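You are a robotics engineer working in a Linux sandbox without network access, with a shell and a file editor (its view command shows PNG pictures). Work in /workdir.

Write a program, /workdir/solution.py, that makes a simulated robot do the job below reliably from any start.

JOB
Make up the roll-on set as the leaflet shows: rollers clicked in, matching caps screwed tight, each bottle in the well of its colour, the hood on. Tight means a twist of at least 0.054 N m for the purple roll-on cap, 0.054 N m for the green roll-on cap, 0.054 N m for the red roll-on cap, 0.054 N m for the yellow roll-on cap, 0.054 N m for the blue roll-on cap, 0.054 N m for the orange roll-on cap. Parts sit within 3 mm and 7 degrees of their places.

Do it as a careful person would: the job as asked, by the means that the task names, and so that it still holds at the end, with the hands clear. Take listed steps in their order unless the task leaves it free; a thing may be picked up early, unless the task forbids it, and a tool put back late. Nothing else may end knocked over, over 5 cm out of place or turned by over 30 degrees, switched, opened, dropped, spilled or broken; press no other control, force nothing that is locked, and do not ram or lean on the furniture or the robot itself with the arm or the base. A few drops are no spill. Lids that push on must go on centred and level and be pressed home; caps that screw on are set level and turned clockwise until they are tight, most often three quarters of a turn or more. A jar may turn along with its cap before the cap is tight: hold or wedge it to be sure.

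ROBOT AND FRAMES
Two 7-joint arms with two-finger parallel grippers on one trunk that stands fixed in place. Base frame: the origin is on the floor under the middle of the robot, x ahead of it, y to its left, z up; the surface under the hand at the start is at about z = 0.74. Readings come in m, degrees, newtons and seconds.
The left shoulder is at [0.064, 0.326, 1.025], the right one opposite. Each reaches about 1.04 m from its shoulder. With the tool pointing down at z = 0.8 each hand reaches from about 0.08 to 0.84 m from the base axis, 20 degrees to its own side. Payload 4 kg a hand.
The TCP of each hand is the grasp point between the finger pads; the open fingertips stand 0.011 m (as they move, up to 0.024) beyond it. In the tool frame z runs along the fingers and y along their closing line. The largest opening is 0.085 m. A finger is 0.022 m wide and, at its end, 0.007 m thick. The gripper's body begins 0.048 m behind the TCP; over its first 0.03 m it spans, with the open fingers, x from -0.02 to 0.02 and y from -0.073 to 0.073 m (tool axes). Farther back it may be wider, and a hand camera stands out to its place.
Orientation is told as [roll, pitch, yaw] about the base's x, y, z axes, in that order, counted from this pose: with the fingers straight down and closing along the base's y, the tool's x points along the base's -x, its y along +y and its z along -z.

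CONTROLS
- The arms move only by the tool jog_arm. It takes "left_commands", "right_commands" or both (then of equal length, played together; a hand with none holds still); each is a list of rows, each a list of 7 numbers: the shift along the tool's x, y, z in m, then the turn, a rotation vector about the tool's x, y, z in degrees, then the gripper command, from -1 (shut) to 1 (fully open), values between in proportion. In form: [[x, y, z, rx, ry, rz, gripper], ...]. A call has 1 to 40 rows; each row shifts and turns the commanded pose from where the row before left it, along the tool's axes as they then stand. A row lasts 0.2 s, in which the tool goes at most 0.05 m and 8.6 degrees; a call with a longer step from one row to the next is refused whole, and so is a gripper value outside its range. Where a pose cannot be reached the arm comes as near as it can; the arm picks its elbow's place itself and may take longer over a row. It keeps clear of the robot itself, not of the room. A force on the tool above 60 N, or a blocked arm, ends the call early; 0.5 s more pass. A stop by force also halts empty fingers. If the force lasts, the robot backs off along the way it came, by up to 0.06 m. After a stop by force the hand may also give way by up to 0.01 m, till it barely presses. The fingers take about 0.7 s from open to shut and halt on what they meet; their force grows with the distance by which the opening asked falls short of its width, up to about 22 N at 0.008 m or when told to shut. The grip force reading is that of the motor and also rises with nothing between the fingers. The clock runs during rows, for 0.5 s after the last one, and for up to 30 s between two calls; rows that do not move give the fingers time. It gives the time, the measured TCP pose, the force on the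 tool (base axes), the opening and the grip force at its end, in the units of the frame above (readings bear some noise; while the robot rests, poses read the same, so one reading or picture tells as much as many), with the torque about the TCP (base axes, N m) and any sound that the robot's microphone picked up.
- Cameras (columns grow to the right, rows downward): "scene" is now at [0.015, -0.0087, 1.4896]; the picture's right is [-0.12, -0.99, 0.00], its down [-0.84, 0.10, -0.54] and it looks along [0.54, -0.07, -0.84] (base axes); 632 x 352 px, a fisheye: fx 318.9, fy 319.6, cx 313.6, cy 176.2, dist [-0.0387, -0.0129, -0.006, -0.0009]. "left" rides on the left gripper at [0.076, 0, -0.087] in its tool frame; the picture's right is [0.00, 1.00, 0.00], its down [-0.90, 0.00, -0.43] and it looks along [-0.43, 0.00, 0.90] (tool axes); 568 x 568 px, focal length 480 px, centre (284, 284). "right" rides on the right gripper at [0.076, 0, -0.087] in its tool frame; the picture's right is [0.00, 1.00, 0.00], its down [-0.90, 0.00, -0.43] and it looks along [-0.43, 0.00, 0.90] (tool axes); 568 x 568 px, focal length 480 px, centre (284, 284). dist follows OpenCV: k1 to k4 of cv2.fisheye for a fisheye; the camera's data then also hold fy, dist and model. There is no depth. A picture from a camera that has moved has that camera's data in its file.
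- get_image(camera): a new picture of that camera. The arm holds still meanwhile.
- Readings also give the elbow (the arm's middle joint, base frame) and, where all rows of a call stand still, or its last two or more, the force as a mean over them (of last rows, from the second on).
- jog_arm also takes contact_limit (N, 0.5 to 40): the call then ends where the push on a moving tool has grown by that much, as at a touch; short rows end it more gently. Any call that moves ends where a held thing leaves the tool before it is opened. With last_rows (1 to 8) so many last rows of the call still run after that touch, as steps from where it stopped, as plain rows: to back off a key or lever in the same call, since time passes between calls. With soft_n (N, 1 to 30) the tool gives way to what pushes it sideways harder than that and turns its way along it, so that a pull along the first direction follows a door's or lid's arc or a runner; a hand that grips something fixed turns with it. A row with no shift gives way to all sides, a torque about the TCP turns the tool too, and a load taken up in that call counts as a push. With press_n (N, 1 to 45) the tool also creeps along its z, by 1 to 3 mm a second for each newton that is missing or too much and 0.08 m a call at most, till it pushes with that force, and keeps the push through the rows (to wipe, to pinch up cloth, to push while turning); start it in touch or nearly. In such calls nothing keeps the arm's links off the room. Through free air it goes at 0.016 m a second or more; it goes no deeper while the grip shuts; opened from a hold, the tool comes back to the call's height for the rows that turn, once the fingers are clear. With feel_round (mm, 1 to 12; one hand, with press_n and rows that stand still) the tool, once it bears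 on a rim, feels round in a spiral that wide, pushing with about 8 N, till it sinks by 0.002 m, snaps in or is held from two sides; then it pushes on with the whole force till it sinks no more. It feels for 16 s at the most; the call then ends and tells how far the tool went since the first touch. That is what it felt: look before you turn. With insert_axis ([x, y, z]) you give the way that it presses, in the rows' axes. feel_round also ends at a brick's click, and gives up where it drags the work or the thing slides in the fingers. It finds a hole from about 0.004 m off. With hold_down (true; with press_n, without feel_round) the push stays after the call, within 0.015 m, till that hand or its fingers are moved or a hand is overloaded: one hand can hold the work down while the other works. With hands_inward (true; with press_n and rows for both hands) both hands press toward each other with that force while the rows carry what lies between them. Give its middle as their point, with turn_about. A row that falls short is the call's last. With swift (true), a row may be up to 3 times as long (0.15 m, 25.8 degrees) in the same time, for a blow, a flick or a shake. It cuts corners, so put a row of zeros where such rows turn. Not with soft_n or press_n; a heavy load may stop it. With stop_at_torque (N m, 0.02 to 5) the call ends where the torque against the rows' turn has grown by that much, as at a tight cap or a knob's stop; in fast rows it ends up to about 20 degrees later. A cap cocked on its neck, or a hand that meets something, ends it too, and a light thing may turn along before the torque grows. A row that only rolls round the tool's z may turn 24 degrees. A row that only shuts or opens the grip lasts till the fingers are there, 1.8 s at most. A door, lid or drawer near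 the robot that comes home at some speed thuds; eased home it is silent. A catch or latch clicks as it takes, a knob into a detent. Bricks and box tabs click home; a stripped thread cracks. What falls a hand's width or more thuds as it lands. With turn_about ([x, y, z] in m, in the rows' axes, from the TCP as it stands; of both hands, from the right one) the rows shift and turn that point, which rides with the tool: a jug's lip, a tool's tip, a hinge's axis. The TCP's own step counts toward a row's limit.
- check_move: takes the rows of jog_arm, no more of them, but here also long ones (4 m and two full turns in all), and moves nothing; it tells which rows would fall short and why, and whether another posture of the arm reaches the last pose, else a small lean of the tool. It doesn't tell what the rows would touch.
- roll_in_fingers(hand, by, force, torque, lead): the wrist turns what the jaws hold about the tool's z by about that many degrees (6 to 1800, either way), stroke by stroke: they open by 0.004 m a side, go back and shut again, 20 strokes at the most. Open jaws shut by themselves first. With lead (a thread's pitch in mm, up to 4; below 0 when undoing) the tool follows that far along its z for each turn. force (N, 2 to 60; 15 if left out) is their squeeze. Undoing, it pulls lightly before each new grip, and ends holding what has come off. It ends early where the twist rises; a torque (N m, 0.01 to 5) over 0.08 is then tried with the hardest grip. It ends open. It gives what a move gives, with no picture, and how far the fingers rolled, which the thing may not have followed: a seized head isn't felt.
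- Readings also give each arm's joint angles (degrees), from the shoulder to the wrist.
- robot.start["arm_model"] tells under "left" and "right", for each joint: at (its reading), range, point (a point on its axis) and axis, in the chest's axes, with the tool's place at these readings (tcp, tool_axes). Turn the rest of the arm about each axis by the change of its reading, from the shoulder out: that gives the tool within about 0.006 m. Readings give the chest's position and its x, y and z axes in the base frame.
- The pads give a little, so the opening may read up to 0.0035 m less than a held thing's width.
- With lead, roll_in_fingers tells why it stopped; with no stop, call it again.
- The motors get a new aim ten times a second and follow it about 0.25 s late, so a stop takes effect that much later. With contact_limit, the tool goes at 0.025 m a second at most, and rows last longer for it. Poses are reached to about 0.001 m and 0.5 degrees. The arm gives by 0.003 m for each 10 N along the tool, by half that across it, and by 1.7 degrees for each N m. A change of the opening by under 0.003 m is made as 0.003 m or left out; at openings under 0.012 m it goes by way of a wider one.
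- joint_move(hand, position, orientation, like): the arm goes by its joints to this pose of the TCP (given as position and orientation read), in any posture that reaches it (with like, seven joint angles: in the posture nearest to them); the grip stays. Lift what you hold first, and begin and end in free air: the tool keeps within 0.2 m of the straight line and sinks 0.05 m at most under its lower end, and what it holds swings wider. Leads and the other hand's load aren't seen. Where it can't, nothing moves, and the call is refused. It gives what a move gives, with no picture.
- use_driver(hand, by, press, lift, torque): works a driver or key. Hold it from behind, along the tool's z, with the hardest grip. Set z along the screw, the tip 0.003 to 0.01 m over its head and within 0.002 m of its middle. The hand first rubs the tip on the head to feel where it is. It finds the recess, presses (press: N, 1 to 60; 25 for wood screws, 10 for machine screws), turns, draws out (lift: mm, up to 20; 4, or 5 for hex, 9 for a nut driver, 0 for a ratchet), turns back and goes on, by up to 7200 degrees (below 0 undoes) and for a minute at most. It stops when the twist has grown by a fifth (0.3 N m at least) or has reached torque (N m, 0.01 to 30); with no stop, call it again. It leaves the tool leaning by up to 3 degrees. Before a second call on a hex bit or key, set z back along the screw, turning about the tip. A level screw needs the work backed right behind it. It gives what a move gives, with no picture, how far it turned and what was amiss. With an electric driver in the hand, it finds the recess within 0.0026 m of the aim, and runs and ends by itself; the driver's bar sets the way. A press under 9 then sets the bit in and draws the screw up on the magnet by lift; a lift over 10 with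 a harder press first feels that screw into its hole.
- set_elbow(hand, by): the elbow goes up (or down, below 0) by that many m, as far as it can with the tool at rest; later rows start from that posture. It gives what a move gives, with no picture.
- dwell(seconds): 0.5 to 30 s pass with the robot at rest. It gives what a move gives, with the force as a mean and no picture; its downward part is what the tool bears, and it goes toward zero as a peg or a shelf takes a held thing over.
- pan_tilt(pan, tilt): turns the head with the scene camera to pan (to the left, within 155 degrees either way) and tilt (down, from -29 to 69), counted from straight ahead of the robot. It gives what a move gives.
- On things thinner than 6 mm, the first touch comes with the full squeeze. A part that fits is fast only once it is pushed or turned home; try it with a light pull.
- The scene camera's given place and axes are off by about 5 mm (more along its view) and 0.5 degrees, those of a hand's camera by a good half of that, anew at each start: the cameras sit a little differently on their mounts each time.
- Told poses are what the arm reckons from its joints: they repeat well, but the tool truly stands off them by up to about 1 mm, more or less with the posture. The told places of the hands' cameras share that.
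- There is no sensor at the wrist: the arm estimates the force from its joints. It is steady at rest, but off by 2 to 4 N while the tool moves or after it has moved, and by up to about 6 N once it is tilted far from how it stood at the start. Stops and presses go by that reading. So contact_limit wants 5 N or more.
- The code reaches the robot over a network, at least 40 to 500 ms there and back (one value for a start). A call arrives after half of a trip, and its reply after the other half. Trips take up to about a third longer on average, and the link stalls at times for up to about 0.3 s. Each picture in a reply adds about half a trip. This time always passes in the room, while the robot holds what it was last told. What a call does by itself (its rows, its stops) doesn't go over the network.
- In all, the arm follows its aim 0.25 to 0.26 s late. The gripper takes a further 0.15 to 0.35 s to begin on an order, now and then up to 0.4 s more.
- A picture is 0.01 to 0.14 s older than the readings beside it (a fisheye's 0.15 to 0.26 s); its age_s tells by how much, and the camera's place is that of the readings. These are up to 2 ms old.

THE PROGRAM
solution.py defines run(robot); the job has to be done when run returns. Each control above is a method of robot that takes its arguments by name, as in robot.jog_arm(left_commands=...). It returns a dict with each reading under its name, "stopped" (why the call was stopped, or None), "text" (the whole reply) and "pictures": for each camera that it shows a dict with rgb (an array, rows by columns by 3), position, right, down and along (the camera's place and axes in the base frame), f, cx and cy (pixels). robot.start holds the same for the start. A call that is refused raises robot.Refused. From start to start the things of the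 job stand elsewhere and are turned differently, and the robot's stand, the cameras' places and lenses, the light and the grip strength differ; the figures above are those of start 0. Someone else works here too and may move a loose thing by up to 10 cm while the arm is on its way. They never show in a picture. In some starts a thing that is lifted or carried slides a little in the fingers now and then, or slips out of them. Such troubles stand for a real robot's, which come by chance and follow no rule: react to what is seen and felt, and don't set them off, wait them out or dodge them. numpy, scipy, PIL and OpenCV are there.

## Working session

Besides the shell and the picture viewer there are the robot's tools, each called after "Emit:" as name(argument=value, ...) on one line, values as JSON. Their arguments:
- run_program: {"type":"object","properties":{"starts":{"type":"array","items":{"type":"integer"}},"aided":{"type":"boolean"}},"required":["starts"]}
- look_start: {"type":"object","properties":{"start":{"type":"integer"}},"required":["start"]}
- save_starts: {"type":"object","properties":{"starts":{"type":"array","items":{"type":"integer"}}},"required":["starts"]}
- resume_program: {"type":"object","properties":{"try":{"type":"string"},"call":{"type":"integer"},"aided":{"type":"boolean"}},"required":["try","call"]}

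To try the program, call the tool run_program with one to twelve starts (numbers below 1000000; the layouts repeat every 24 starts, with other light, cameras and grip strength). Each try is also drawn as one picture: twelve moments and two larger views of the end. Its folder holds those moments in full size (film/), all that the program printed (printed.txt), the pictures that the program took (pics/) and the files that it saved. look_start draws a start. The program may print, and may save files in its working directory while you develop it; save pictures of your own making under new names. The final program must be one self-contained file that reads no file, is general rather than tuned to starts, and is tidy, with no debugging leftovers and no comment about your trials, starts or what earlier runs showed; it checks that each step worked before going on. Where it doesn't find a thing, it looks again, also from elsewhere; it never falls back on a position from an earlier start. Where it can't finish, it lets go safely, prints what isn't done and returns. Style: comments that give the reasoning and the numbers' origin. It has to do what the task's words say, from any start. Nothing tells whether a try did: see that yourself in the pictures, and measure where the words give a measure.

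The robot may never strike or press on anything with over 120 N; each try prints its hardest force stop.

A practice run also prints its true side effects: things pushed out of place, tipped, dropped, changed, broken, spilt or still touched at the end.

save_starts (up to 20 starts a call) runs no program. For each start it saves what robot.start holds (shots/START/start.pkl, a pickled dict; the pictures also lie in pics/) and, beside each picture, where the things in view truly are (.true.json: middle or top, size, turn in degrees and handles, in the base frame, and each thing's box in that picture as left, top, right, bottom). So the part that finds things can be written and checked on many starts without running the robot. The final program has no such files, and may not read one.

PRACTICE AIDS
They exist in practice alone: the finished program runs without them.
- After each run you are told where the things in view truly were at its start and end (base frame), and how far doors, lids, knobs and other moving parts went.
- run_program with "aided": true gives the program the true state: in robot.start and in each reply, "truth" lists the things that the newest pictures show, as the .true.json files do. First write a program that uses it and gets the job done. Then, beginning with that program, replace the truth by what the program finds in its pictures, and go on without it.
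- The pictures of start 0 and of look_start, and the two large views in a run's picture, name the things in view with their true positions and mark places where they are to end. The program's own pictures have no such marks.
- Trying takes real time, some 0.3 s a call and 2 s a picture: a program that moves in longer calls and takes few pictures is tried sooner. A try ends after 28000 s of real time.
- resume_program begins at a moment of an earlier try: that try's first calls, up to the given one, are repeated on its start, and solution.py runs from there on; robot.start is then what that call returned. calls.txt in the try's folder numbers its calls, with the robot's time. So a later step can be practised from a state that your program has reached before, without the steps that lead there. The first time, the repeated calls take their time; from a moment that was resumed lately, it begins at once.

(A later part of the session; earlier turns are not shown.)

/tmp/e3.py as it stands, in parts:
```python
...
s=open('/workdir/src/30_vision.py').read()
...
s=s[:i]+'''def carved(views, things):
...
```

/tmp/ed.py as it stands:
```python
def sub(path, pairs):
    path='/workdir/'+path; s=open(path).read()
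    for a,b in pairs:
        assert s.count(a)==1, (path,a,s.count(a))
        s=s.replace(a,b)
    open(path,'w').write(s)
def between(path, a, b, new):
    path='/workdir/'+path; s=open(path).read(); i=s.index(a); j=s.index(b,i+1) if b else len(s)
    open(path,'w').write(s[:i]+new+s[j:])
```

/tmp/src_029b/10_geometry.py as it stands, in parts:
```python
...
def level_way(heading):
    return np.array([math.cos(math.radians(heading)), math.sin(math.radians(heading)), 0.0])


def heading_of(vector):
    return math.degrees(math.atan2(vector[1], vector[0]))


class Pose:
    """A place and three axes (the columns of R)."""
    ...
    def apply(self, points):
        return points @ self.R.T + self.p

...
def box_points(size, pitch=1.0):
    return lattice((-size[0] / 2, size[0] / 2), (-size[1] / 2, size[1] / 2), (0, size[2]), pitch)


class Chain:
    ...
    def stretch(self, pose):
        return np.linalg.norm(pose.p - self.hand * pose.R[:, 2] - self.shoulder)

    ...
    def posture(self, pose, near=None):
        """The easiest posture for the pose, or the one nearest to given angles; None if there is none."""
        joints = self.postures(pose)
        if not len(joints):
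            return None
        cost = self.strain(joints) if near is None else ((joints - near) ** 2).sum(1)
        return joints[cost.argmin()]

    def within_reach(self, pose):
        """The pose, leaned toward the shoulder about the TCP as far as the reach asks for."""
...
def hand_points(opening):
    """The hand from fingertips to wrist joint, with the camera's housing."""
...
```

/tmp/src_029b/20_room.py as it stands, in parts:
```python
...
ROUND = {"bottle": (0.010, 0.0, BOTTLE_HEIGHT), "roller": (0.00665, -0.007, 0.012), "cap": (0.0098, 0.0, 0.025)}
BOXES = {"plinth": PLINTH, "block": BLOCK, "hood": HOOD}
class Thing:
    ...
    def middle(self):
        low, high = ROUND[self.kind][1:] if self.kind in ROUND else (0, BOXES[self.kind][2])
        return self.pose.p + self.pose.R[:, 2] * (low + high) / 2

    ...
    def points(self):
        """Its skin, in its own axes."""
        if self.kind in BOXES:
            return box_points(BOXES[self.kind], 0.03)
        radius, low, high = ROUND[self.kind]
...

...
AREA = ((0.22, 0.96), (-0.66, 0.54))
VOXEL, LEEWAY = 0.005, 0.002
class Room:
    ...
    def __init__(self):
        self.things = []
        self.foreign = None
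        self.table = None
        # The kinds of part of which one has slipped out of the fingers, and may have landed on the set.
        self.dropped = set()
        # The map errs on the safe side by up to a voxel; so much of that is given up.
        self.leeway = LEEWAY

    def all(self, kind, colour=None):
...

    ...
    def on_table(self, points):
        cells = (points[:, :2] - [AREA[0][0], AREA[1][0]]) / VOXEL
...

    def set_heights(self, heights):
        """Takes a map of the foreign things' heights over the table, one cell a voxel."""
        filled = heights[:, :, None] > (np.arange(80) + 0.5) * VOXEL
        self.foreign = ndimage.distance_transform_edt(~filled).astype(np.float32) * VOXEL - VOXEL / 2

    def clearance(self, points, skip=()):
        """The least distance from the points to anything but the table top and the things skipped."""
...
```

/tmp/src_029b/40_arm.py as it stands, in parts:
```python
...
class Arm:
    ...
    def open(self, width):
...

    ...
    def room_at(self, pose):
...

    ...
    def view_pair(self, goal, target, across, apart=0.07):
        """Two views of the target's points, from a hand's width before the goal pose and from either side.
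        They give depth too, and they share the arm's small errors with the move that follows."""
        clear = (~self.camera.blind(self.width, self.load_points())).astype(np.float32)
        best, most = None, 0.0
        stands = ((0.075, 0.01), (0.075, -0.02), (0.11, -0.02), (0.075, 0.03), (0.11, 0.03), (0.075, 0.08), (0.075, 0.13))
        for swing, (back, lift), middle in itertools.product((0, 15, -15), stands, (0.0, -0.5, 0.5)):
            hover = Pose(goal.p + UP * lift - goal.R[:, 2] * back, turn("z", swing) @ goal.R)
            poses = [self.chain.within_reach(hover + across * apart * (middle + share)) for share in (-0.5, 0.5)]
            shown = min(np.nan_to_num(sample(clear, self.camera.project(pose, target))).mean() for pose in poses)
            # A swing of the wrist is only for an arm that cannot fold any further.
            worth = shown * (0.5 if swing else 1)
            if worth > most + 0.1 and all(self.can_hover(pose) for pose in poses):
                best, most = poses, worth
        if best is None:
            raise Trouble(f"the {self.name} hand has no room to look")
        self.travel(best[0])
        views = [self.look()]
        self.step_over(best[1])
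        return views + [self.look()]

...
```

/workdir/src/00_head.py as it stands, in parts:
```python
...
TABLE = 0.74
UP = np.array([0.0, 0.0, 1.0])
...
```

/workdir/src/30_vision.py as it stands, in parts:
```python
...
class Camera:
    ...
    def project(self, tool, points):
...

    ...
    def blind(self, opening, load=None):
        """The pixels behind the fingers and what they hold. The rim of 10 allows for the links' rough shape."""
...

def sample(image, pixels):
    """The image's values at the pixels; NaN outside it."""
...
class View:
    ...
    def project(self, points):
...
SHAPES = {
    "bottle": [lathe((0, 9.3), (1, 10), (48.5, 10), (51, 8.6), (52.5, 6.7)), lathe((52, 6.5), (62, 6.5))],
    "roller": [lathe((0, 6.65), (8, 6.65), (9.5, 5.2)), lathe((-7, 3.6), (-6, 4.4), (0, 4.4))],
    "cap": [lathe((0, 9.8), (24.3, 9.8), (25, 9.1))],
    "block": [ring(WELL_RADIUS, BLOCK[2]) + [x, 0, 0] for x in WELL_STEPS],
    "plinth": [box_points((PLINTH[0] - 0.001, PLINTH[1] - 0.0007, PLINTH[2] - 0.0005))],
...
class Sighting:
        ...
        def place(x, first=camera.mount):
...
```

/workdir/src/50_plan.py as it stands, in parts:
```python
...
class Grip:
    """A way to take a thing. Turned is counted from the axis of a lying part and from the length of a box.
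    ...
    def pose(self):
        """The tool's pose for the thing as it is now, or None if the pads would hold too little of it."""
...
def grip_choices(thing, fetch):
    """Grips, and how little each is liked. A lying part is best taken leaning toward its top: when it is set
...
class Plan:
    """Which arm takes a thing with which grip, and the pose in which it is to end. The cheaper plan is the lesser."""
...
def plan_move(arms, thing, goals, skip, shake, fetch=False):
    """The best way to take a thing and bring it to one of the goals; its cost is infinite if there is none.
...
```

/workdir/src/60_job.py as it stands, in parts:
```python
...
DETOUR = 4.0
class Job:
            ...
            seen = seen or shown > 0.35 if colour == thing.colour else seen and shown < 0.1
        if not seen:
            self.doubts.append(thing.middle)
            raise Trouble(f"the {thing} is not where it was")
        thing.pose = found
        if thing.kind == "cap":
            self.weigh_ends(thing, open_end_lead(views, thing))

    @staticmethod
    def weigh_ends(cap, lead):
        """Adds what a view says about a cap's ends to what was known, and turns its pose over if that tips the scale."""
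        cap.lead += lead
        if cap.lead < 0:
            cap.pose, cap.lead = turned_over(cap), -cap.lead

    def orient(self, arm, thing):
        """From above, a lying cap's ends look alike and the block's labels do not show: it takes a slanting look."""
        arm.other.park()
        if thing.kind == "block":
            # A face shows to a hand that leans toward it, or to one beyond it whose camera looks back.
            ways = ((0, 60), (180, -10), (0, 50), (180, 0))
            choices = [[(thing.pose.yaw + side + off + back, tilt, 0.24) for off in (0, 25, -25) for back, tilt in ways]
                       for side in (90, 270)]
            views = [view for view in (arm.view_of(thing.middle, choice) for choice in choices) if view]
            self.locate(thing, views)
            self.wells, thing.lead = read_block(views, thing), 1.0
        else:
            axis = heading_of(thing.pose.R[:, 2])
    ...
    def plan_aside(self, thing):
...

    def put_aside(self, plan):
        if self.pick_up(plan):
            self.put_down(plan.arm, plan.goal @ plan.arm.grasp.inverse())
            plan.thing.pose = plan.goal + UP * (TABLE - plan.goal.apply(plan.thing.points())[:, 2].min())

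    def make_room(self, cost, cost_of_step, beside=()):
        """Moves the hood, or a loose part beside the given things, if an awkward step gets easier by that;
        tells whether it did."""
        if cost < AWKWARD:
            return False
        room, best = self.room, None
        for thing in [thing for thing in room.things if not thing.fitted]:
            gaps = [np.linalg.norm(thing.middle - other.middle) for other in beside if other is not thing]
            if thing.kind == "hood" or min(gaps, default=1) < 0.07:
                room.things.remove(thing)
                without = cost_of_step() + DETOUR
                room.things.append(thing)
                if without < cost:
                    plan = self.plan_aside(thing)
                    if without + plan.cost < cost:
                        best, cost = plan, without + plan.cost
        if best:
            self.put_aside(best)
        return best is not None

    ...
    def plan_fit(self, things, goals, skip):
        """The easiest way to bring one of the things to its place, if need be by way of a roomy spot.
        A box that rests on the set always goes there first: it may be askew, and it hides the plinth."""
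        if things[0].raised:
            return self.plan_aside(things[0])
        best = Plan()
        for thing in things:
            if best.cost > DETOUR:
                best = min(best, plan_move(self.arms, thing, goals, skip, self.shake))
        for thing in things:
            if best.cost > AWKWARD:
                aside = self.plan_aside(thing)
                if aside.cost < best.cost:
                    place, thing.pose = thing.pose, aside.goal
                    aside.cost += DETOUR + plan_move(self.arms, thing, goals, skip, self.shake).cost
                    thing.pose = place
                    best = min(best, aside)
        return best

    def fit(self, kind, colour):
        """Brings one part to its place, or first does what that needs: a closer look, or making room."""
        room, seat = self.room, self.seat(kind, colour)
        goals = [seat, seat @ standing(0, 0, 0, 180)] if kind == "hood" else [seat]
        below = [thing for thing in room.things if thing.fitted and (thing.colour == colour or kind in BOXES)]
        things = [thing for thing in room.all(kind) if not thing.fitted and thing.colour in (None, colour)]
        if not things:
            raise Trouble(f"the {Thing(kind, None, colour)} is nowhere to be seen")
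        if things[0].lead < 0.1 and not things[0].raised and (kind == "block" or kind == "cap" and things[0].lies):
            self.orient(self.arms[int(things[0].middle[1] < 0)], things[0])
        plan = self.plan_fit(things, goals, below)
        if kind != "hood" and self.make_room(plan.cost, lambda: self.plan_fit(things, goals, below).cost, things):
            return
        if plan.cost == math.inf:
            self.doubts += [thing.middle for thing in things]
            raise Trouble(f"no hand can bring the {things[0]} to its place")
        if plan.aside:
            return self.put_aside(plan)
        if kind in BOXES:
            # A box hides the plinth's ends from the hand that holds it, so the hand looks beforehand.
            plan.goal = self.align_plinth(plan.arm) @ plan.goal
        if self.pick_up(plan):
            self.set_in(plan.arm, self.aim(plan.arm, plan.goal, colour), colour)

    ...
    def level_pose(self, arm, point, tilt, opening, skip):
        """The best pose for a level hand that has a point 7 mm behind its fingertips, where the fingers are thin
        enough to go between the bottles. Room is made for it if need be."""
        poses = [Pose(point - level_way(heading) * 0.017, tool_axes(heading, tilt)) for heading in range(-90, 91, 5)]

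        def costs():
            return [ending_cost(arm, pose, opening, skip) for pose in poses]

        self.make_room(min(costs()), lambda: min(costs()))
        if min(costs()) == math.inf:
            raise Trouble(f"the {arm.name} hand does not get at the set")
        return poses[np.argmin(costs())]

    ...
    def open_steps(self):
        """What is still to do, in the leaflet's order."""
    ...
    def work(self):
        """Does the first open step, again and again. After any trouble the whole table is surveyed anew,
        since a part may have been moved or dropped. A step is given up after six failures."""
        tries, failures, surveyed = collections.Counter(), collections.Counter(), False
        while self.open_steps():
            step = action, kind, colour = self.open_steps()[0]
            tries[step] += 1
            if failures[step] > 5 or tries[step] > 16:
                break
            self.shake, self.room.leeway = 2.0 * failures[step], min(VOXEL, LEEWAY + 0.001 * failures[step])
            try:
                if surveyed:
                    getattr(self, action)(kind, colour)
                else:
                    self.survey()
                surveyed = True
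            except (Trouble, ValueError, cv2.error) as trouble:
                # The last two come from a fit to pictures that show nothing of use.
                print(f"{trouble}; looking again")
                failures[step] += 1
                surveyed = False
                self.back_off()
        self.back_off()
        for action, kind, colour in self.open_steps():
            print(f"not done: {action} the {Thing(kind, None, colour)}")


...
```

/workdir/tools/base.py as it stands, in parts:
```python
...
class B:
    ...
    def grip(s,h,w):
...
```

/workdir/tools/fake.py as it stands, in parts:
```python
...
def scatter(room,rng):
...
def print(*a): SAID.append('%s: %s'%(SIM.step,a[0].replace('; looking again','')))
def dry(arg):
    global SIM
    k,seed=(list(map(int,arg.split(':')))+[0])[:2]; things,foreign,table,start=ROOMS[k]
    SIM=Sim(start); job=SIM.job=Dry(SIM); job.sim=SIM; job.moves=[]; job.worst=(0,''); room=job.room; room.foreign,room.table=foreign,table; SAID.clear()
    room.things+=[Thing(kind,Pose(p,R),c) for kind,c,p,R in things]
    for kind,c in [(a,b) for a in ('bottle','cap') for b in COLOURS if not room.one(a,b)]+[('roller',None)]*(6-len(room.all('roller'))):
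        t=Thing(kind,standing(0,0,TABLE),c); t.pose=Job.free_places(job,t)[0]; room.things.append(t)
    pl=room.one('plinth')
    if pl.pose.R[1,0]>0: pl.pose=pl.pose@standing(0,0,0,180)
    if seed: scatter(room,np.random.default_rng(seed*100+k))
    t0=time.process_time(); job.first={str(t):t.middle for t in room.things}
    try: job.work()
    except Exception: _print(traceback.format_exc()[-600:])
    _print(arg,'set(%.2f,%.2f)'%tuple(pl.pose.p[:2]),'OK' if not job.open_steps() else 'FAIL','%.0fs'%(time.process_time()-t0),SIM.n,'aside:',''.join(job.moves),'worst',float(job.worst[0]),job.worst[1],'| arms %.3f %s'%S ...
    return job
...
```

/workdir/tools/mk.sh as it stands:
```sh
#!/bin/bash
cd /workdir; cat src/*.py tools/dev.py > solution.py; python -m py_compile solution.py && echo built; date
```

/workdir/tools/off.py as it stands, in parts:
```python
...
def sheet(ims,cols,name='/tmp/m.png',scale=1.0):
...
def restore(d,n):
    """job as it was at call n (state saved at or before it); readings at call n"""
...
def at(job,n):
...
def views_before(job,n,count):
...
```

```bash
cd /workdir; grep -n -B3 -A40 "no hand can bring" runs/030_start52/notes.txt | cut -c1-250 | head -90; grep -n -B8 -A22 "hood slipped" runs/030_start57/notes.txt | cut -c1-250 | head -50
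```

```text
116-press roller blue  (call 663, t=1271, real 989, cpu 121)
117-     [672 jog_arm] stopped in row 17 (right hand): the force on the tool changed by as much as was asked; the ['heard: snap'] z=0.8403 F=[-0.2, 0.4, 3.2] 
118-fit roller orange  (call 674, t=1289, real 1000, cpu 121)
119:  !! [674] no hand can bring the roller to its place
120:  > no hand can bring the roller to its place; looking again
121-survey   (call 682, t=1310, real 1013, cpu 123)
122-  missed []
123-  lead 0.93
124-  lead 0.00
125-  lead 0.12
126-  lead -0.09
127-  lead -0.11
128-  lead 0.58
129-  lead 0.00
130-  lead 0.00
131-  stock hood(0.523,0.241), purple cap(0.480,-0.291L), green cap(0.741,0.094L), red cap(0.400,0.091L), yellow cap(0.529,-0.103L), blue cap(0.330,-0.253L), orange cap(0.531,0.095L), roller(0.850,-0.309L)
132-fit roller orange  (call 756, t=1441, real 1114, cpu 148)
133-  plan ASIDE (0.44,0.00) roller (0.850,-0.309) right (270, -20, 0) cost 31.1
134-  !! [757] the right hand has no room to look
135-  > the right hand has no room to look; looking again
136-survey   (call 760, t=1482, real 1137, cpu 153)
137-  missed []
138-  lead 0.10
139-  lead -0.09
140-  lead 0.02
141-  lead 0.00
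142-  stock hood(0.523,0.241), purple cap(0.479,-0.290L), green cap(0.741,0.094L), red cap(0.399,0.092L), yellow cap(0.529,-0.103L), blue cap(0.330,-0.253L), orange cap(0.530,0.096L), roller(0.850,-0.309L)
143-fit roller orange  (call 833, t=1609, real 1236, cpu 179)
144-  plan ASIDE (0.44,0.00) roller (0.850,-0.309) right (90, 20, 0) cost 24.2
145-  !! [834] the right hand has no room to look
146-  > the right hand has no room to look; looking again
147-survey   (call 837, t=1651, real 1259, cpu 184)
148-  missed []
149-  lead -0.04
150-  lead 0.49
151-  lead 0.00
152-  lead 0.04
153-  lead 0.00
154-  lead 0.18
155-  lead 0.00
156-  lead 0.51
157-  stock hood(0.523,0.241), purple cap(0.480,-0.291L), green cap(0.741,0.094L), red cap(0.400,0.091L), yellow cap(0.530,-0.104L), blue cap(0.331,-0.255L), orange cap(0.531,0.095L), roller(0.849,-0.309L)
158-fit roller orange  (call 912, t=1785, real 1381, cpu 227)
159-  plan ASIDE (0.48,0.00) roller (0.849,-0.309) right (270, -20, 0) cost 20.1
160-  !! [913] the right hand has no room to look
254-     [1414 roll_in_fingers] the twist at the wrist rose to the torque asked for  z=0.8645 F=[-0.5, -0.3, -1.4] 323.0
255-     [1415 roll_in_fingers] the twist at the wrist rose to the torque asked for  z=0.8652 F=[-0.8, -0.6, -3.0] 2.0
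256-  align [1422] moved [2.5 1.1 0.5] yaw -0.00 contrast 0.70 err [0.5 0.4 1.5] tilt 0
257-fit hood None  (call 1431, t=3497, real 2600, cpu 185)
258-  align [1443] moved [2.8 2.1 0.4] yaw -0.02 contrast 0.54 err [0.6 1.5 0.4] yaw 0.4 tilt 0
259-  plan hood (0.360,0.160) right (0, 0, 0) cost 0.0
260-  locate [1450] hood contrast 1.07 err [  0.4   0.5 -10. ] yaw 0.1 tilt 0
261-     [1460 joint_move] stopped (right hand): the held thing left the tool; the commanded pose is now the measured ['heard: thud'] z=1.0024 F=[0.1, -1.1, -3.1] 
262:  !! [1460] the hood slipped out of the fingers
263:  > the hood slipped out of the fingers; looking again
264-survey   (call 1463, t=3572, real 2648, cpu 188)
265-  missed []
266-  landings [('hood', array([0.5, 0.1, 0.8]), np.float32(1.05)), ('hood', array([ 0.7, -0.5,  0.8]), np.float32(0.48)), ('hood', array([ 0.6, -0.6,  0.8]), np.float32(0.35)), ('hood', array([0.5, 0.3, 0.8]), np.float32(0.43))]
267-  stock hood(0.453,0.085)
268-fit hood None  (call 1538, t=3724, real 2802, cpu 241)
269-  align [1543] moved [-0.4  0.2  0.6] yaw -0.13 contrast 0.55 err [0.4 0.8 0.6] yaw 0.3 tilt 0
270-  plan hood (0.453,0.085) right (285, 0, 0) cost 0.7
271-  locate [1549] hood contrast 1.06 err [ 0.3  0.4 -9.2] yaw 0.5 tilt 0
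272-  hood sees 0.47
273-  down [1574] -0.3
274-  lowered [1574] [-0.1  0.2 -0.3]
```

```bash
cd /workdir; cat /tmp/lg.py; python /tmp/lg.py 030_start57 1450 1464; grep -l "slipped out" runs/02[3-7]*/notes.txt runs/01*/notes.txt runs/02[0-2]*/notes.txt 2>/dev/null | while read f; do echo $f; grep -B2 "!!.*slipped out" $f | cut -c1-200; done
```

```text
exec(open('/workdir/tools/off.py').read())
d=sys.argv[1]; L=readlog(d)
for n in range(int(sys.argv[2]),int(sys.argv[3])):
    name,k,r=L[n]
    if isinstance(r,str): print(n,name,r); continue
    h=k.get('hand') or k.get('camera') or ('left' if 'left_commands' in k else 'right')
    if h+'_position' not in r: print(n,name); continue
    print(n,name[:9],h[0],'t=%.1f'%r['t'],{a:b for a,b in k.items() if a in('contact_limit','by')} or '',len(k.get(h+'_commands',[])),np.array(r[h+'_position']),r[h+'_orientation'],r[h+'_wrist_force'],r[h+'_width'],(r['stopped'] or '')[:50],[l for l in r['text'].split('\n') if 'heard' in l] or '')
1450 get_image
1451 jog_arm r t=3545.1  6 [0.3621 0.1613 0.9162] [0.0, -0.2, -133.0] [0.0, -0.6, -2.8] 0.0327  
1452 jog_arm r t=3546.5  2 [0.3617 0.1603 0.886 ] [-0.3, 0.2, -133.0] [-0.4, -0.3, -2.8] 0.0327  
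1453 jog_arm r t=3548.7 {'contact_limit': 8} 6 [0.3609 0.1613 0.8627] [0.0, -0.2, -132.5] [-0.2, -1.3, -1.1] 0.0327  
1454 jog_arm r t=3550.0  2 [0.3616 0.1611 0.8605] [0.4, 0.1, -133.0] [-0.5, -0.3, -1.4] 0.0327  
1455 jog_arm r t=3551.4  2 [0.3616 0.16   0.8582] [-0.3, 0.2, -133.0] [-0.2, 0.4, -2.1] 0.0327  
1456 jog_arm r t=3552.7  2 [0.3616 0.161  0.856 ] [0.0, -0.2, -132.5] [-0.1, 0.2, -2.3] 0.0327  
1457 jog_arm r t=3554.3  1 [0.3617 0.161  0.8562] [0.0, -0.2, -132.5] [0.0, 0.4, -2.5] 0.0179  
1458 jog_arm r t=3556.4  5 [0.361  0.161  0.8862] [0.0, -0.2, -132.5] [0.3, 0.9, -5.1] 0.0179  
1459 jog_arm r t=3558.0  3 [0.3612 0.1604 0.9456] [0.0, -0.2, -132.5] [-0.2, 1.2, -3.8] 0.0179  
1460 joint_mov r t=3560.8  0 [0.4674 0.0876 1.0024] [-2.7, 2.8, -173.1] [0.1, -1.1, -3.1] 0.0 stopped (right hand): the held thing left the tool ['heard: thud']
1461 joint_mov r t=3565.8  0 [ 0.4846 -0.269   1.0016] [-12.8, -5.3, 168.6] [0.5, -0.5, -3.6] 0.0  
1462 joint_mov r t=3570.5  0 [ 0.33   -0.47    1.0399] [0.0, 14.9, 160.0] [0.1, 0.6, -1.8] 0.0  
1463 jog_arm r t=3572.0  2 [ 0.3301 -0.4701  1.04  ] [0.0, 14.8, 160.0] [0.1, 0.6, -2.0] 0.0  
runs/025_start24/notes.txt
  locate [83] roller contrast 0.62 err [0.2 0.1 0.6] tilt 90
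  table [91] -0.5 (vision -0.0)
  !! [94] the roller slipped out of the fingers
runs/027_start1/notes.txt
  locate [942] hood contrast 1.08 err [ 0.8  0.  -9.4] yaw 0.0 tilt 0
     [951 jog_arm] stopped in row 5 (left hand): the held thing left the tool; the commanded pose is now the   z=0.8892 F=[-1.8, -0.4, 1.1] 
  !! [951] the hood slipped out of the fingers
runs/027_start17/notes.txt
  locate [95] block contrast 0.63 err [ 0.5 -0.3 -0.3] yaw 0.1 tilt 0
     [109 jog_arm] stopped in row 4 (right hand): the held thing left the tool; the commanded pose is now the  z=0.8754 F=[2.6, 0.6, -1.0] 
  !! [109] the block slipped out of the fingers
runs/020_start2/notes.txt
     [799 jog_arm] stopped in row 4 (right hand): the force on the tool changed by as much as was asked; the   z=0.8401 F=[-0.7, -2.0, 2.3] 
     [802 jog_arm] stopped in row 2 (right hand): the held thing left the tool; the commanded pose is now the  z=0.8444 F=[-0.2, 0.1, 0.8] 
  !! [802] the roller slipped out of the fingers
```

```bash
cd /workdir; export OMP_NUM_THREADS=1; sed -n 160,200p runs/030_start52/notes.txt | cut -c1-200 | grep -v lead; cat > /tmp/p3.py <<'E'
exec(open('/workdir/tools/off.py').read())
d='030_start52'
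for n,shake in ((674,0),(756,2),(833,4),(912,6)):
    job=restore(d,n); room=job.room; job.shake=shake; room.leeway=min(VOXEL,LEEWAY+0.0005*shake)
    t=[t for t in room.all('roller') if not t.fitted][0]
    print(n,t.middle,heading_of(t.pose.R[:,2]),'clear',room.clearance(t.middle[None],[t]))
    i=int((t.middle[1]-AREA[1][0])/VOXEL); H=(room.foreign[:,i,:]<0).sum(1)*VOXEL; print([(round(AREA[0][0]+k*VOXEL,3),round(float(h),3)) for k,h in enumerate(H) if h>0][:12])
    p=job.plan_aside(t)
    if p.grip:
        g=p.grip.pose(); print(p.cost,p.grip.turned,p.grip.tilt,g.p,g.R[:,2],g.R[:,0],p.arm.chain.stretch(g),p.arm.chain.reach)
E
python /tmp/p3.py
```

```text
  !! [913] the right hand has no room to look
  > the right hand has no room to look; looking again
survey   (call 916, t=1828, real 1407, cpu 235)
  missed []
  stock hood(0.523,0.241), purple cap(0.480,-0.291L), green cap(0.741,0.094L), red cap(0.399,0.091L), yellow cap(0.529,-0.103L), blue cap(0.330,-0.253L), orange cap(0.531,0.096L), roller(0.850,-0.309L
fit roller orange  (call 989, t=1957, real 1527, cpu 282)
  plan ASIDE (0.44,0.00) roller (0.850,-0.309) right (270, -30, 0) cost 23.3
  !! [990] the right hand has no room to look
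  > the right hand has no room to look; looking again
survey   (call 993, t=2000, real 1552, cpu 289)
  missed []
  stock hood(0.522,0.241), purple cap(0.480,-0.291L), green cap(0.741,0.094L), red cap(0.399,0.092L), yellow cap(0.529,-0.103L), blue cap(0.331,-0.254L), orange cap(0.530,0.095L), roller(0.849,-0.309L
fit roller orange  (call 1066, t=2130, real 1664, cpu 332)
  plan ASIDE (0.44,0.00) roller (0.849,-0.309) right (252, -20, 0) cost 24.4
  locate [1072] roller contrast 0.47 err [-2.3  1.1 -0.2] tilt 90
  table [1082] -0.0 (vision 0.1)
fit roller orange  (call 1094, t=2216, real 1713, cpu 339)
  plan roller (0.440,0.002) right (0, -3, 0) cost 3.2
  locate [1101] roller contrast 0.47 err [-1.3 -1.8 -0.3] tilt 90
  table [1109] 0.1 (vision 0.1)
  align [1121] moved [ 2.3  2.  -2.2] yaw 0.00 contrast 0.85 err [ 0.8  0.9 -2.2] tilt 0
  down [1127] -1.9
  lowered [1127] [ 0.5  0.1 -1.9]
press roller orange  (call 1129, t=2277, real 1753, cpu 342)
     [1137 jog_arm] stopped in row 17 (right hand): the force on the tool changed by as much as was asked; the ['heard: snap'] z=0.8401 F=[0.4, 0.4, 3.0] 
fit cap purple  (call 1139, t=2294, real 1764, cpu 343)
674 [ 0.8499 -0.3092  0.7467] -68.06273279314472 clear 0.052955795
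[(0.59, 0.015), (0.595, 0.015), (0.6, 0.015), (0.605, 0.015), (0.61, 0.015), (0.615, 0.015), (0.62, 0.015), (0.625, 0.015), (0.63, 0.015), (0.635, 0.015), (0.64, 0.015), (0.645, 0.015)]
756 [ 0.8498 -0.3089  0.7467] -69.30679070744968 clear 0.058175046
[(0.585, 0.015), (0.59, 0.015), (0.595, 0.015), (0.6, 0.015), (0.605, 0.015), (0.61, 0.015), (0.615, 0.015), (0.62, 0.015), (0.625, 0.015), (0.63, 0.015), (0.635, 0.015), (0.64, 0.015)]
833 [ 0.8495 -0.3091  0.7467] -68.33377607231138 clear 0.05756523
[(0.585, 0.015), (0.59, 0.015), (0.595, 0.015), (0.6, 0.015), (0.605, 0.015), (0.61, 0.015), (0.615, 0.015), (0.62, 0.015), (0.625, 0.015), (0.63, 0.015), (0.635, 0.015), (0.64, 0.015)]
18.463636424761482 90 20 [ 0.8467 -0.3103  0.7675] [ 0.3179  0.1263 -0.9397] [0.8733 0.3469 0.342 ] 0.689363434881871 0.7322025982344279
912 [ 0.8495 -0.3089  0.7467] -67.385189220781 clear 0.053876102
[(0.59, 0.015), (0.595, 0.015), (0.6, 0.015), (0.605, 0.015), (0.61, 0.015), (0.615, 0.015), (0.62, 0.015), (0.625, 0.015), (0.63, 0.015), (0.635, 0.015), (0.64, 0.015), (0.645, 0.015)]
14.633617573387102 270 -20 [ 0.8466 -0.3101  0.7675] [ 0.3157  0.1315 -0.9397] [-0.8674 -0.3613 -0.342 ] 0.6900099488702023 0.7322025982344279
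```

```bash
cd /workdir; export OMP_NUM_THREADS=1; cat > /tmp/p4.py <<'E'
exec(open('/workdir/tools/off.py').read())
d='030_start52'
for n,tt in ((756,(270,-20)),(833,(90,20))):
    job=restore(d,n); room=job.room; at(job,n+1); arm=job.arms[1]
    t=[t for t in room.all('roller') if not t.fitted][0]
    g=Grip(t,True,*tt); goal=g.pose(); target=t.pose.apply(np.vstack(SHAPES['roller'])); across=goal.R[:,1]
    print(arm.width,arm.other.pose.p)
    clear = (~arm.camera.blind(arm.width)).astype(np.float32)
    for back,lift in ((0.075, 0.01), (0.075, -0.02), (0.11, -0.02), (0.075, 0.03), (0.11, 0.03), (0.075, 0.08), (0.075, 0.13)):
        hover=Pose(goal.p+UP*lift-goal.R[:,2]*back,goal.R); poses=[arm.chain.within_reach(hover+across*0.07*s) for s in (-.5,.5)]
        print(back,lift,[(round(float(np.nan_to_num(sample(clear,arm.camera.project(p,target))).mean()),2),arm.chain.posture(p) is not None,round(float(arm.room_at(p)),4)) for p in poses])
    j=int((t.middle[1]-AREA[1][0])/VOXEL)
    for jj in range(j-16,j+17,4):
        H=(room.foreign[:,jj,:]<0).sum(1)*VOXEL; print(round(AREA[1][0]+jj*VOXEL,3),[(round(AREA[0][0]+k*VOXEL,3),round(float(h),3)) for k,h in enumerate(H) if h>0 and k>100][:6])
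E
python /tmp/p4.py
```

```text
0.0288 [0.3303 0.4701 1.0403]
0.075 0.01 [(1.0, True, -0.0005), (1.0, True, 0.007)]
0.075 -0.02 [(1.0, True, -0.0005), (1.0, True, 0.0058)]
0.11 -0.02 [(1.0, True, -0.0005), (1.0, True, 0.0051)]
0.075 0.03 [(1.0, True, -0.0005), (1.0, True, 0.0086)]
0.11 0.03 [(1.0, True, -0.0005), (1.0, True, 0.0093)]
0.075 0.08 [(1.0, True, -0.0005), (1.0, True, 0.0107)]
0.075 0.13 [(1.0, True, -0.0005), (1.0, True, 0.0165)]
-0.39 [(0.73, 0.01), (0.735, 0.025), (0.74, 0.04), (0.745, 0.055), (0.75, 0.07), (0.755, 0.085)]
-0.37 [(0.73, 0.01), (0.735, 0.025), (0.74, 0.04), (0.745, 0.055), (0.75, 0.07), (0.755, 0.085)]
-0.35 []
-0.33 []
-0.31 []
-0.29 []
-0.27 []
-0.25 [(0.81, 0.01), (0.815, 0.025), (0.82, 0.04), (0.825, 0.055), (0.83, 0.07), (0.835, 0.085)]
-0.23 [(0.805, 0.01), (0.81, 0.025), (0.815, 0.04), (0.82, 0.055), (0.825, 0.07), (0.83, 0.085)]
0.0288 [0.33   0.4699 1.04  ]
0.075 0.01 [(1.0, True, 0.0056), (1.0, True, -0.0005)]
0.075 -0.02 [(1.0, True, 0.0045), (1.0, True, -0.0005)]
0.11 -0.02 [(1.0, True, 0.0036), (1.0, True, -0.0005)]
0.075 0.03 [(1.0, True, 0.0074), (1.0, True, -0.0005)]
0.11 0.03 [(1.0, True, 0.0079), (1.0, True, -0.0005)]
0.075 0.08 [(1.0, True, 0.0095), (1.0, True, -0.0005)]
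0.075 0.13 [(1.0, True, 0.0156), (1.0, True, -0.0005)]
-0.39 [(0.725, 0.01), (0.73, 0.025), (0.735, 0.04), (0.74, 0.055), (0.745, 0.07), (0.75, 0.085)]
-0.37 [(0.73, 0.01), (0.735, 0.025), (0.74, 0.04), (0.745, 0.055), (0.75, 0.07), (0.755, 0.085)]
-0.35 [(0.9, 0.01), (0.905, 0.025), (0.91, 0.04), (0.915, 0.055), (0.92, 0.07), (0.925, 0.085)]
-0.33 []
-0.31 []
-0.29 []
-0.27 []
-0.25 [(0.81, 0.01), (0.815, 0.025), (0.82, 0.04), (0.825, 0.055), (0.83, 0.07), (0.835, 0.085)]
-0.23 [(0.81, 0.01), (0.815, 0.025), (0.82, 0.04), (0.825, 0.055), (0.83, 0.07), (0.835, 0.085)]
```

```bash
cd /workdir; export OMP_NUM_THREADS=1; cat > /tmp/e31.py <<'E'
exec(open('/tmp/ed.py').read())
sub('src/40_arm.py',[
('''        stands = ((0.075, 0.01), (0.075, -0.02), (0.11, -0.02), (0.075, 0.03), (0.11, 0.03), (0.075, 0.08), (0.075, 0.13))
''','''        stands = ((0.075, 0.01), (0.075, -0.02), (0.11, -0.02), (0.075, 0.03), (0.11, 0.03), (0.075, 0.08), (0.075, 0.13),
                  (0.17, 0.0), (0.17, 0.06), (0.25, 0.0))
'''),
('''            # A swing of the wrist is only for an arm that cannot fold any further.
            worth = shown * (0.5 if swing else 1)
''','''            # A swing of the wrist is only for an arm that cannot fold any further, a far stand for a hemmed-in place.
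            worth = shown * (0.5 if swing else 1) * (0.3 if back > 0.15 else 1)
''')])
between('src/60_job.py','        room, best = self.room, None\n','        if best:\n','''        room, best = self.room, None
        for thing in [thing for thing in room.things if not thing.fitted]:
            gaps = [np.linalg.norm(thing.middle - other.middle) for other in beside if other is not thing]
            if thing.kind == "hood" or min(gaps, default=1) < 0.07:
                # Planning a move takes long, so it is first asked whether the step is easier with the thing gone.
                room.things.remove(thing)
                without = cost_of_step() + DETOUR
                room.things.append(thing)
                if without < cost:
                    plan = self.plan_aside(thing)
                    total = self.cost_by_way_of(plan, cost_of_step)
                    if total < cost:
                        best, cost = plan, total
''')
sub('src/60_job.py',[
('''    def put_aside(self, plan):
''','''    @staticmethod
    def cost_by_way_of(plan, cost_of_step):
        """What it costs to put a thing aside and then to do a step."""
        if plan.cost == math.inf:
            return math.inf
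        place, plan.thing.pose = plan.thing.pose, plan.goal
        cost = plan.cost + DETOUR + cost_of_step()
        plan.thing.pose = place
        return cost

    def put_aside(self, plan):
'''),
('''        best = Plan()
        for thing in things:
            if best.cost > DETOUR:
                best = min(best, plan_move(self.arms, thing, goals, skip, self.shake))
''','''        best = Plan()
        for thing in things:
            if best.cost > DETOUR:
                best = min(best, plan_move(self.arms, thing, goals, skip, self.shake))
'''),
('''                    place, thing.pose = thing.pose, aside.goal
                    aside.cost += DETOUR + plan_move(self.arms, thing, goals, skip, self.shake).cost
                    thing.pose = place
''','''                    aside.cost = self.cost_by_way_of(aside, lambda: plan_move(self.arms, thing, goals, skip, self.shake).cost)
'''),
])
E
python /tmp/e31.py; cat > /tmp/p5.py <<'E'
exec(open('/workdir/tools/off.py').read())
for n in (954,981):
    job=restore('030_start41',n); room=job.room
    job.put_aside=lambda p: print('aside',p.thing,p.goal.p,p.cost)
    job.orient=lambda *a: None
    job.pick_up=lambda p: print('pick',p.thing,p.cost,p.grip.turned,p.grip.tilt,p.grip.roll)
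    t0=time.process_time(); job.fit('cap','orange'); print(time.process_time()-t0)
for n,tt in ((756,(270,-20)),(833,(90,20))):
    job=restore('030_start52',n); room=job.room; at(job,n+1); arm=job.arms[1]
    t=[t for t in room.all('roller') if not t.fitted][0]
    g=Grip(t,True,*tt); goal=g.pose(); target=t.pose.apply(np.vstack(SHAPES['roller']))
    arm.travel=arm.step_over=lambda p: print('  go',p.p,p.R[:,2],arm.room_at(p)); arm.look=lambda: 0
    arm.view_pair(goal,target,goal.R[:,1]); print(goal.p,arm.room_at(goal+-0.06*goal.R[:,2]))
E
python /tmp/p5.py
```

```text
aside hood [0.52 0.12 0.74] 1.2743510527984474
29.588291786
pick orange cap 16.846828620030454 0 -12 5
30.050899312
  go [ 0.7669 -0.3403  1.0024] [ 0.32    0.1209 -0.9397] 0.020808020606637
  go [ 0.7421 -0.2748  1.0024] [ 0.32    0.1209 -0.9397] 0.07346318662166595
[ 0.8469 -0.31    0.7675] -0.0005005339626222849
  go [ 0.7413 -0.2768  1.0024] [ 0.3179  0.1263 -0.9397] 0.07238125056028366
  go [ 0.7672 -0.3418  1.0024] [ 0.3179  0.1263 -0.9397] 0.019676750525832176
[ 0.8467 -0.3103  0.7675] -0.0005005339626222849
```

```bash
cd /workdir; export OMP_NUM_THREADS=1; cat > /tmp/p6.py <<'E'
exec(open('/workdir/tools/off.py').read())
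for n in (674,756,1066):
    job=restore('030_start52',n); room=job.room; arm=job.arms[1]
    filled=room.foreign<0
    room.foreign=np.where(filled,VOXEL/2-ndimage.distance_transform_edt(filled)*VOXEL,room.foreign).astype(np.float32); room.leeway=0
    t=[t for t in room.all('roller') if not t.fitted][0]
    R=[]
    for g,dl in grip_choices(t,True):
        p=g.pose()
        if p is None or arm.chain.posture(p) is None or (p.R @ arm.camera.mount.R)[2, 2] > -0.3: continue
        hand=hand_points(g.opening); h=p.apply(hand)[:,2]-TABLE
        if h.min()<0 or h[hand[:,2]<-0.045].min()<0.012: continue
        pts=np.vstack([p.apply(hand-UP*b) for b in (0,0.025,0.06)])
        R.append((round(float(room.clearance(pts,[t])),4),g.turned,g.tilt,g.roll,round(dl,1)))
    R.sort(reverse=True); print(n,R[:8],[r for r in R if r[1:3] in ((252,-20),(270,-20),(90,20))])
E
python /tmp/p6.py; python - <<'E'
exec(open('/workdir/tools/off.py').read())
job=restore('030_start52',1066)
V=views_before(job,1073,2); W=views_before(job,1066,12)
sheet([v.rgb for v in V]+[v.rgb for v in W[-4:]],3,scale=0.7)
E
```

```text
674 [(-0.0016, 54, 60, 0, 29.4), (-0.0034, 54, 50, 0, 26.6), (-0.009, 234, -20, 0, 21.4), (-0.009, 54, 20, 0, 21.4), (-0.0095, 234, -40, 0, 24.4), (-0.0095, 54, 40, 0, 24.4), (-0.0097, 234, -30, 0, 22.6), (-0.0097, 54, 30, 0, 22.6)] [(-0.01, 252, -20, 0, 7.4), (-0.0267, 270, -20, 0, 5.0), (-0.0267, 90, 20, 0, 5.0)]
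756 [(-0.0026, 54, 60, 0, 29.4), (-0.0053, 54, 50, 0, 26.6), (-0.0084, 252, -20, 0, 7.4), (-0.0084, 72, 20, 0, 7.4), (-0.0088, 252, -30, 0, 8.6), (-0.0088, 72, 30, 0, 8.6), (-0.0092, 252, -40, 0, 10.4), (-0.0092, 72, 40, 0, 10.4)] [(-0.0084, 252, -20, 0, 7.4), (-0.0252, 270, -20, 0, 5.0), (-0.0252, 90, 20, 0, 5.0)]
1066 [(-0.0019, 54, 60, 0, 29.4), (-0.0043, 54, 50, 0, 26.6), (-0.0094, 252, -20, 0, 7.4), (-0.0094, 72, 20, 0, 7.4), (-0.0099, 252, -30, 0, 8.6), (-0.0099, 72, 30, 0, 8.6), (-0.0104, 252, -40, 0, 10.4), (-0.0104, 72, 40, 0, 10.4)] [(-0.0094, 252, -20, 0, 7.4), (-0.0261, 270, -20, 0, 5.0), (-0.0261, 90, 20, 0, 5.0)]
```

View /tmp/m.png

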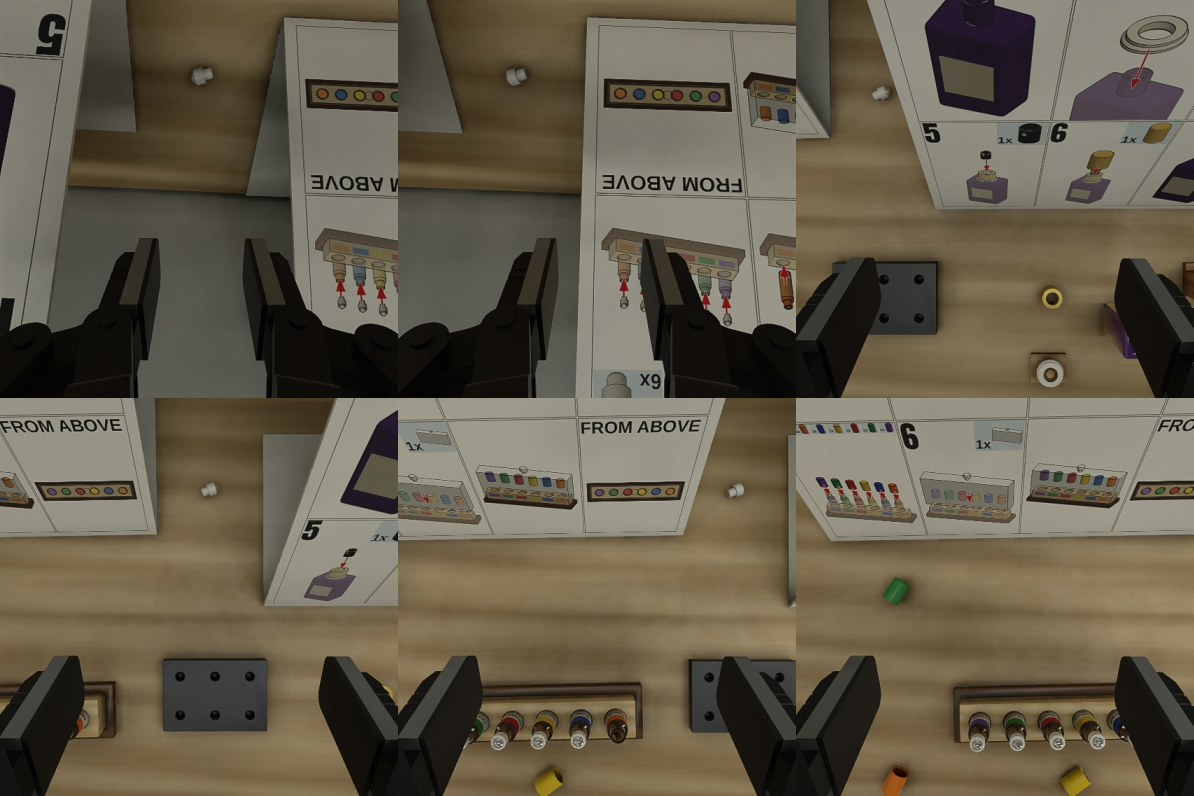

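```bash
cd /workdir; export OMP_NUM_THREADS=1; cat > /tmp/e32.py <<'E'
exec(open('/tmp/ed.py').read())
sub('src/20_room.py',[
('''        self.foreign = ndimage.distance_transform_edt(~filled).astype(np.float32) * VOXEL - VOXEL / 2
''','''        outside, inside = (ndimage.distance_transform_edt(cells) - 0.5 for cells in (~filled, filled))
        self.foreign = np.where(filled, -inside, outside).astype(np.float32) * VOXEL
'''),
('''        """Takes a map of the foreign things' heights over the table, one cell a voxel."""
''','''        """Takes a map of the foreign things' heights over the table, one cell a voxel. Distances inside them are negative."""
'''),
('''        # The map errs on the safe side by up to a voxel; so much of that is given up.
        self.leeway = LEEWAY
''','''        # The map errs on the safe side, by up to two voxels at a leaflet's side; so much of that is given up.
        self.leeway = LEEWAY

    def loosen(self):
        """Gives up more of the map's margin, when no pose is free."""
        self.leeway = min(self.leeway + 0.003, LEEWAY + 2 * VOXEL)
''')])
sub('src/60_job.py',[
('''            self.doubts += [thing.middle for thing in things]
''','''            self.doubts += [thing.middle for thing in things]
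            room.loosen()
'''),
('''        if min(costs()) == math.inf:
''','''        if min(costs()) == math.inf:
            self.room.loosen()
'''),
('''            if failures[step] > 5 or tries[step] > 16:
                break
            self.shake, self.room.leeway = 2.0 * failures[step], min(VOXEL, LEEWAY + 0.001 * failures[step])
''','''            if failures[step] == 8 or tries[step] > 20:
                break
            if tries[step] == 1:
                self.room.leeway = LEEWAY
            self.shake = 2.0 * failures[step]
'''),
("A step is given up after six failures.","A step is given up after eight failures."),
])
E
python /tmp/e32.py; cat > /tmp/p7.py <<'E'
exec(open('/workdir/tools/off.py').read())
job=restore('030_start52',756); room=job.room; arm=job.arms[1]
room.set_heights((room.foreign<0).sum(2)*VOXEL)
t=[t for t in room.all('roller') if not t.fitted][0]
for i in range(5):
    job.shake=2*i; p=job.plan_aside(t); print(room.leeway,p.cost,p.grip and (p.grip.turned,p.grip.tilt,p.grip.width,p.goal.p))
    if p.grip:
        goal=p.grip.pose(); target=t.pose.apply(np.vstack(SHAPES['roller'])); at(job,757)
        arm.travel=arm.step_over=lambda p: print('  go',p.p,p.R[:,2],arm.room_at(p)); arm.look=lambda: 0
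        try: arm.view_pair(goal,target,goal.R[:,1]); print('  ',goal.p,arm.room_at(goal+-0.06*goal.R[:,2]))
        except Trouble as e: print(e)
    room.loosen()
E
python /tmp/p7.py
```

```text
0.002 inf None
0.005 40.08073946385429 (54, 60, 0.023188866748613892, array([0.48  , 0.    , 0.7467]))
  go [ 0.756  -0.247   0.7975] [ 0.8353 -0.2286 -0.5   ] 0.017984489673587428
  go [ 0.7375 -0.3145  0.7975] [ 0.8353 -0.2286 -0.5   ] 0.02936049923300743
   [ 0.8387 -0.3059  0.7625] 0.029131576418876648
0.008 33.647655738789915 (54, 60, 0.023188866748613892, array([0.48  , 0.    , 0.7467]))
  go [ 0.7853 -0.255   0.81  ] [ 0.8353 -0.2286 -0.5   ] 0.014374111779034138
  go [ 0.7668 -0.3225  0.81  ] [ 0.8353 -0.2286 -0.5   ] 0.01643606647849083
   [ 0.8387 -0.3059  0.7625] 0.03120101940692388
0.011 19.438952872450283 (252, -20, 0.02217999983479472, array([0.44  , 0.    , 0.7467]))
  go [ 0.8211 -0.3103  0.9679] [ 0.3416  0.0161 -0.9397] 0.018544362857937813
  go [ 0.8178 -0.2404  0.9679] [ 0.3416  0.0161 -0.9397] 0.042998652905225754
   [ 0.8467 -0.3091  0.7674] 0.002648039720952511
0.012 15.801886385046243 (252, -30, 0.02217999983479472, array([0.44  , 0.    , 0.7467]))
  go [ 0.7901 -0.3117  0.8926] [ 0.4994  0.0235 -0.866 ] 0.01902722753584385
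  go [ 0.7868 -0.2418  0.8926] [ 0.4994  0.0235 -0.866 ] 0.04839023947715759
   [ 0.8451 -0.3092  0.7673] 0.0035520466044545174
```

```bash
cd /workdir; export OMP_NUM_THREADS=1; cat > /tmp/e33.py <<'E'
exec(open('/tmp/ed.py').read())
sub('tools/fake.py',[
("room.foreign,room.table=foreign,table; SAID.clear()","room.table=table; room.set_heights((foreign<0).sum(2)*VOXEL); SAID.clear()"),
("    if seed: scatter(room,np.random.default_rng(seed*100+k))\n","""    if 0<seed<100: scatter(room,np.random.default_rng(seed*100+k))
    if seed>=100:
        rng=np.random.default_rng(seed*100+k)
        for t in room.things:
            if t.kind!='plinth' and rng.random()<(0.5 if t.kind in ROUND else 0.3):
                p0=t.pose
                for _ in range(200):
                    t.pose=p0+level_way(rng.uniform(0,360))*rng.uniform(0.03,0.1); pts=t.pose.apply(t.points() if t.kind in ROUND else box_points(BOXES[t.kind],0.012))
                    if room.clearance(pts,[t])>0.015 and room.on_table(pts+[-0.02,0,0]): break
                else: t.pose=p0
"""),
("'stopped=None,text=''): s.n+=1;" if 0 else "SIM.n,'aside:'","SIM.n,[(str(t),np.round(t.middle[:2],2).tolist()) for t in room.things if not t.fitted and job.open_steps() and t.kind==job.open_steps()[0][1] and t.colour in (None,job.open_steps()[0][2])] or '','aside:'"),
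])
E
python /tmp/e33.py; ls /tmp/room*.pkl | wc -l; (timeout 560 python tools/fake.py 0:100 1:100 2:100 3:100 4:100 5:100 0:101 1:101 2:101 > /tmp/f0.txt 2>&1 &) ; timeout 560 python tools/fake.py 6:100 7:100 8:100 9:100 10:100 11:100 6:101 7:101 8:101 > /tmp/f1.txt 2>&1; cut -c1-420 /tmp/f0.txt /tmp/f1.txt
```

```text
12
0:100 set(0.63,0.03) OK 93s 1078  aside: roller> worst 39.2 fit roller orange | arms 0.028 tighten blue  ['fit roller orange: no hand can bring the roller to its place']
1:100 set(0.70,-0.07) OK 65s 997  aside:  worst 6.2 fit cap orange | arms 0.028 tighten purple  
2:100 set(0.68,-0.04) OK 67s 985  aside:  worst 4.5 fit cap blue | arms 0.028 tighten purple  
3:100 set(0.64,-0.08) OK 120s 1031  aside: roller>roller> worst 12.2 fit roller orange | arms 0.028 tighten green {'unreach fit cap blue step_over': 1} 
4:100 set(0.60,-0.09) OK 134s 1060  aside: roller>hood>roller> worst 9.3 fit cap green | arms 0.029 tighten yellow  
6:100 set(0.73,-0.07) OK 85s 1007  aside: hood> worst 5.6 fit cap purple | arms 0.027 tighten purple  
7:100 set(0.62,0.01) OK 102s 1073  aside: roller>hood>red cap> worst 8.5 fit roller blue | arms 0.028 tighten orange  
8:100 set(0.69,0.02) OK 95s 1054  aside: hood>roller> worst 5.3 fit roller orange | arms 0.028 tighten yellow  
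9:100 set(0.63,-0.16) OK 246s 1060  aside: roller>hood>roller> worst 11.2 fit roller orange | arms 0.029 tighten purple {'unreach fit cap yellow step_over': 1, 'unreach fit cap blue step_over': 1} 
```

```bash
cd /workdir; sh tools/mk.sh; du -sh runs; df -h /workdir | tail -1
```

```text
built
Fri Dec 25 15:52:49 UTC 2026
19G	runs
/dev/vda        252G   24G   58G  29% /
```

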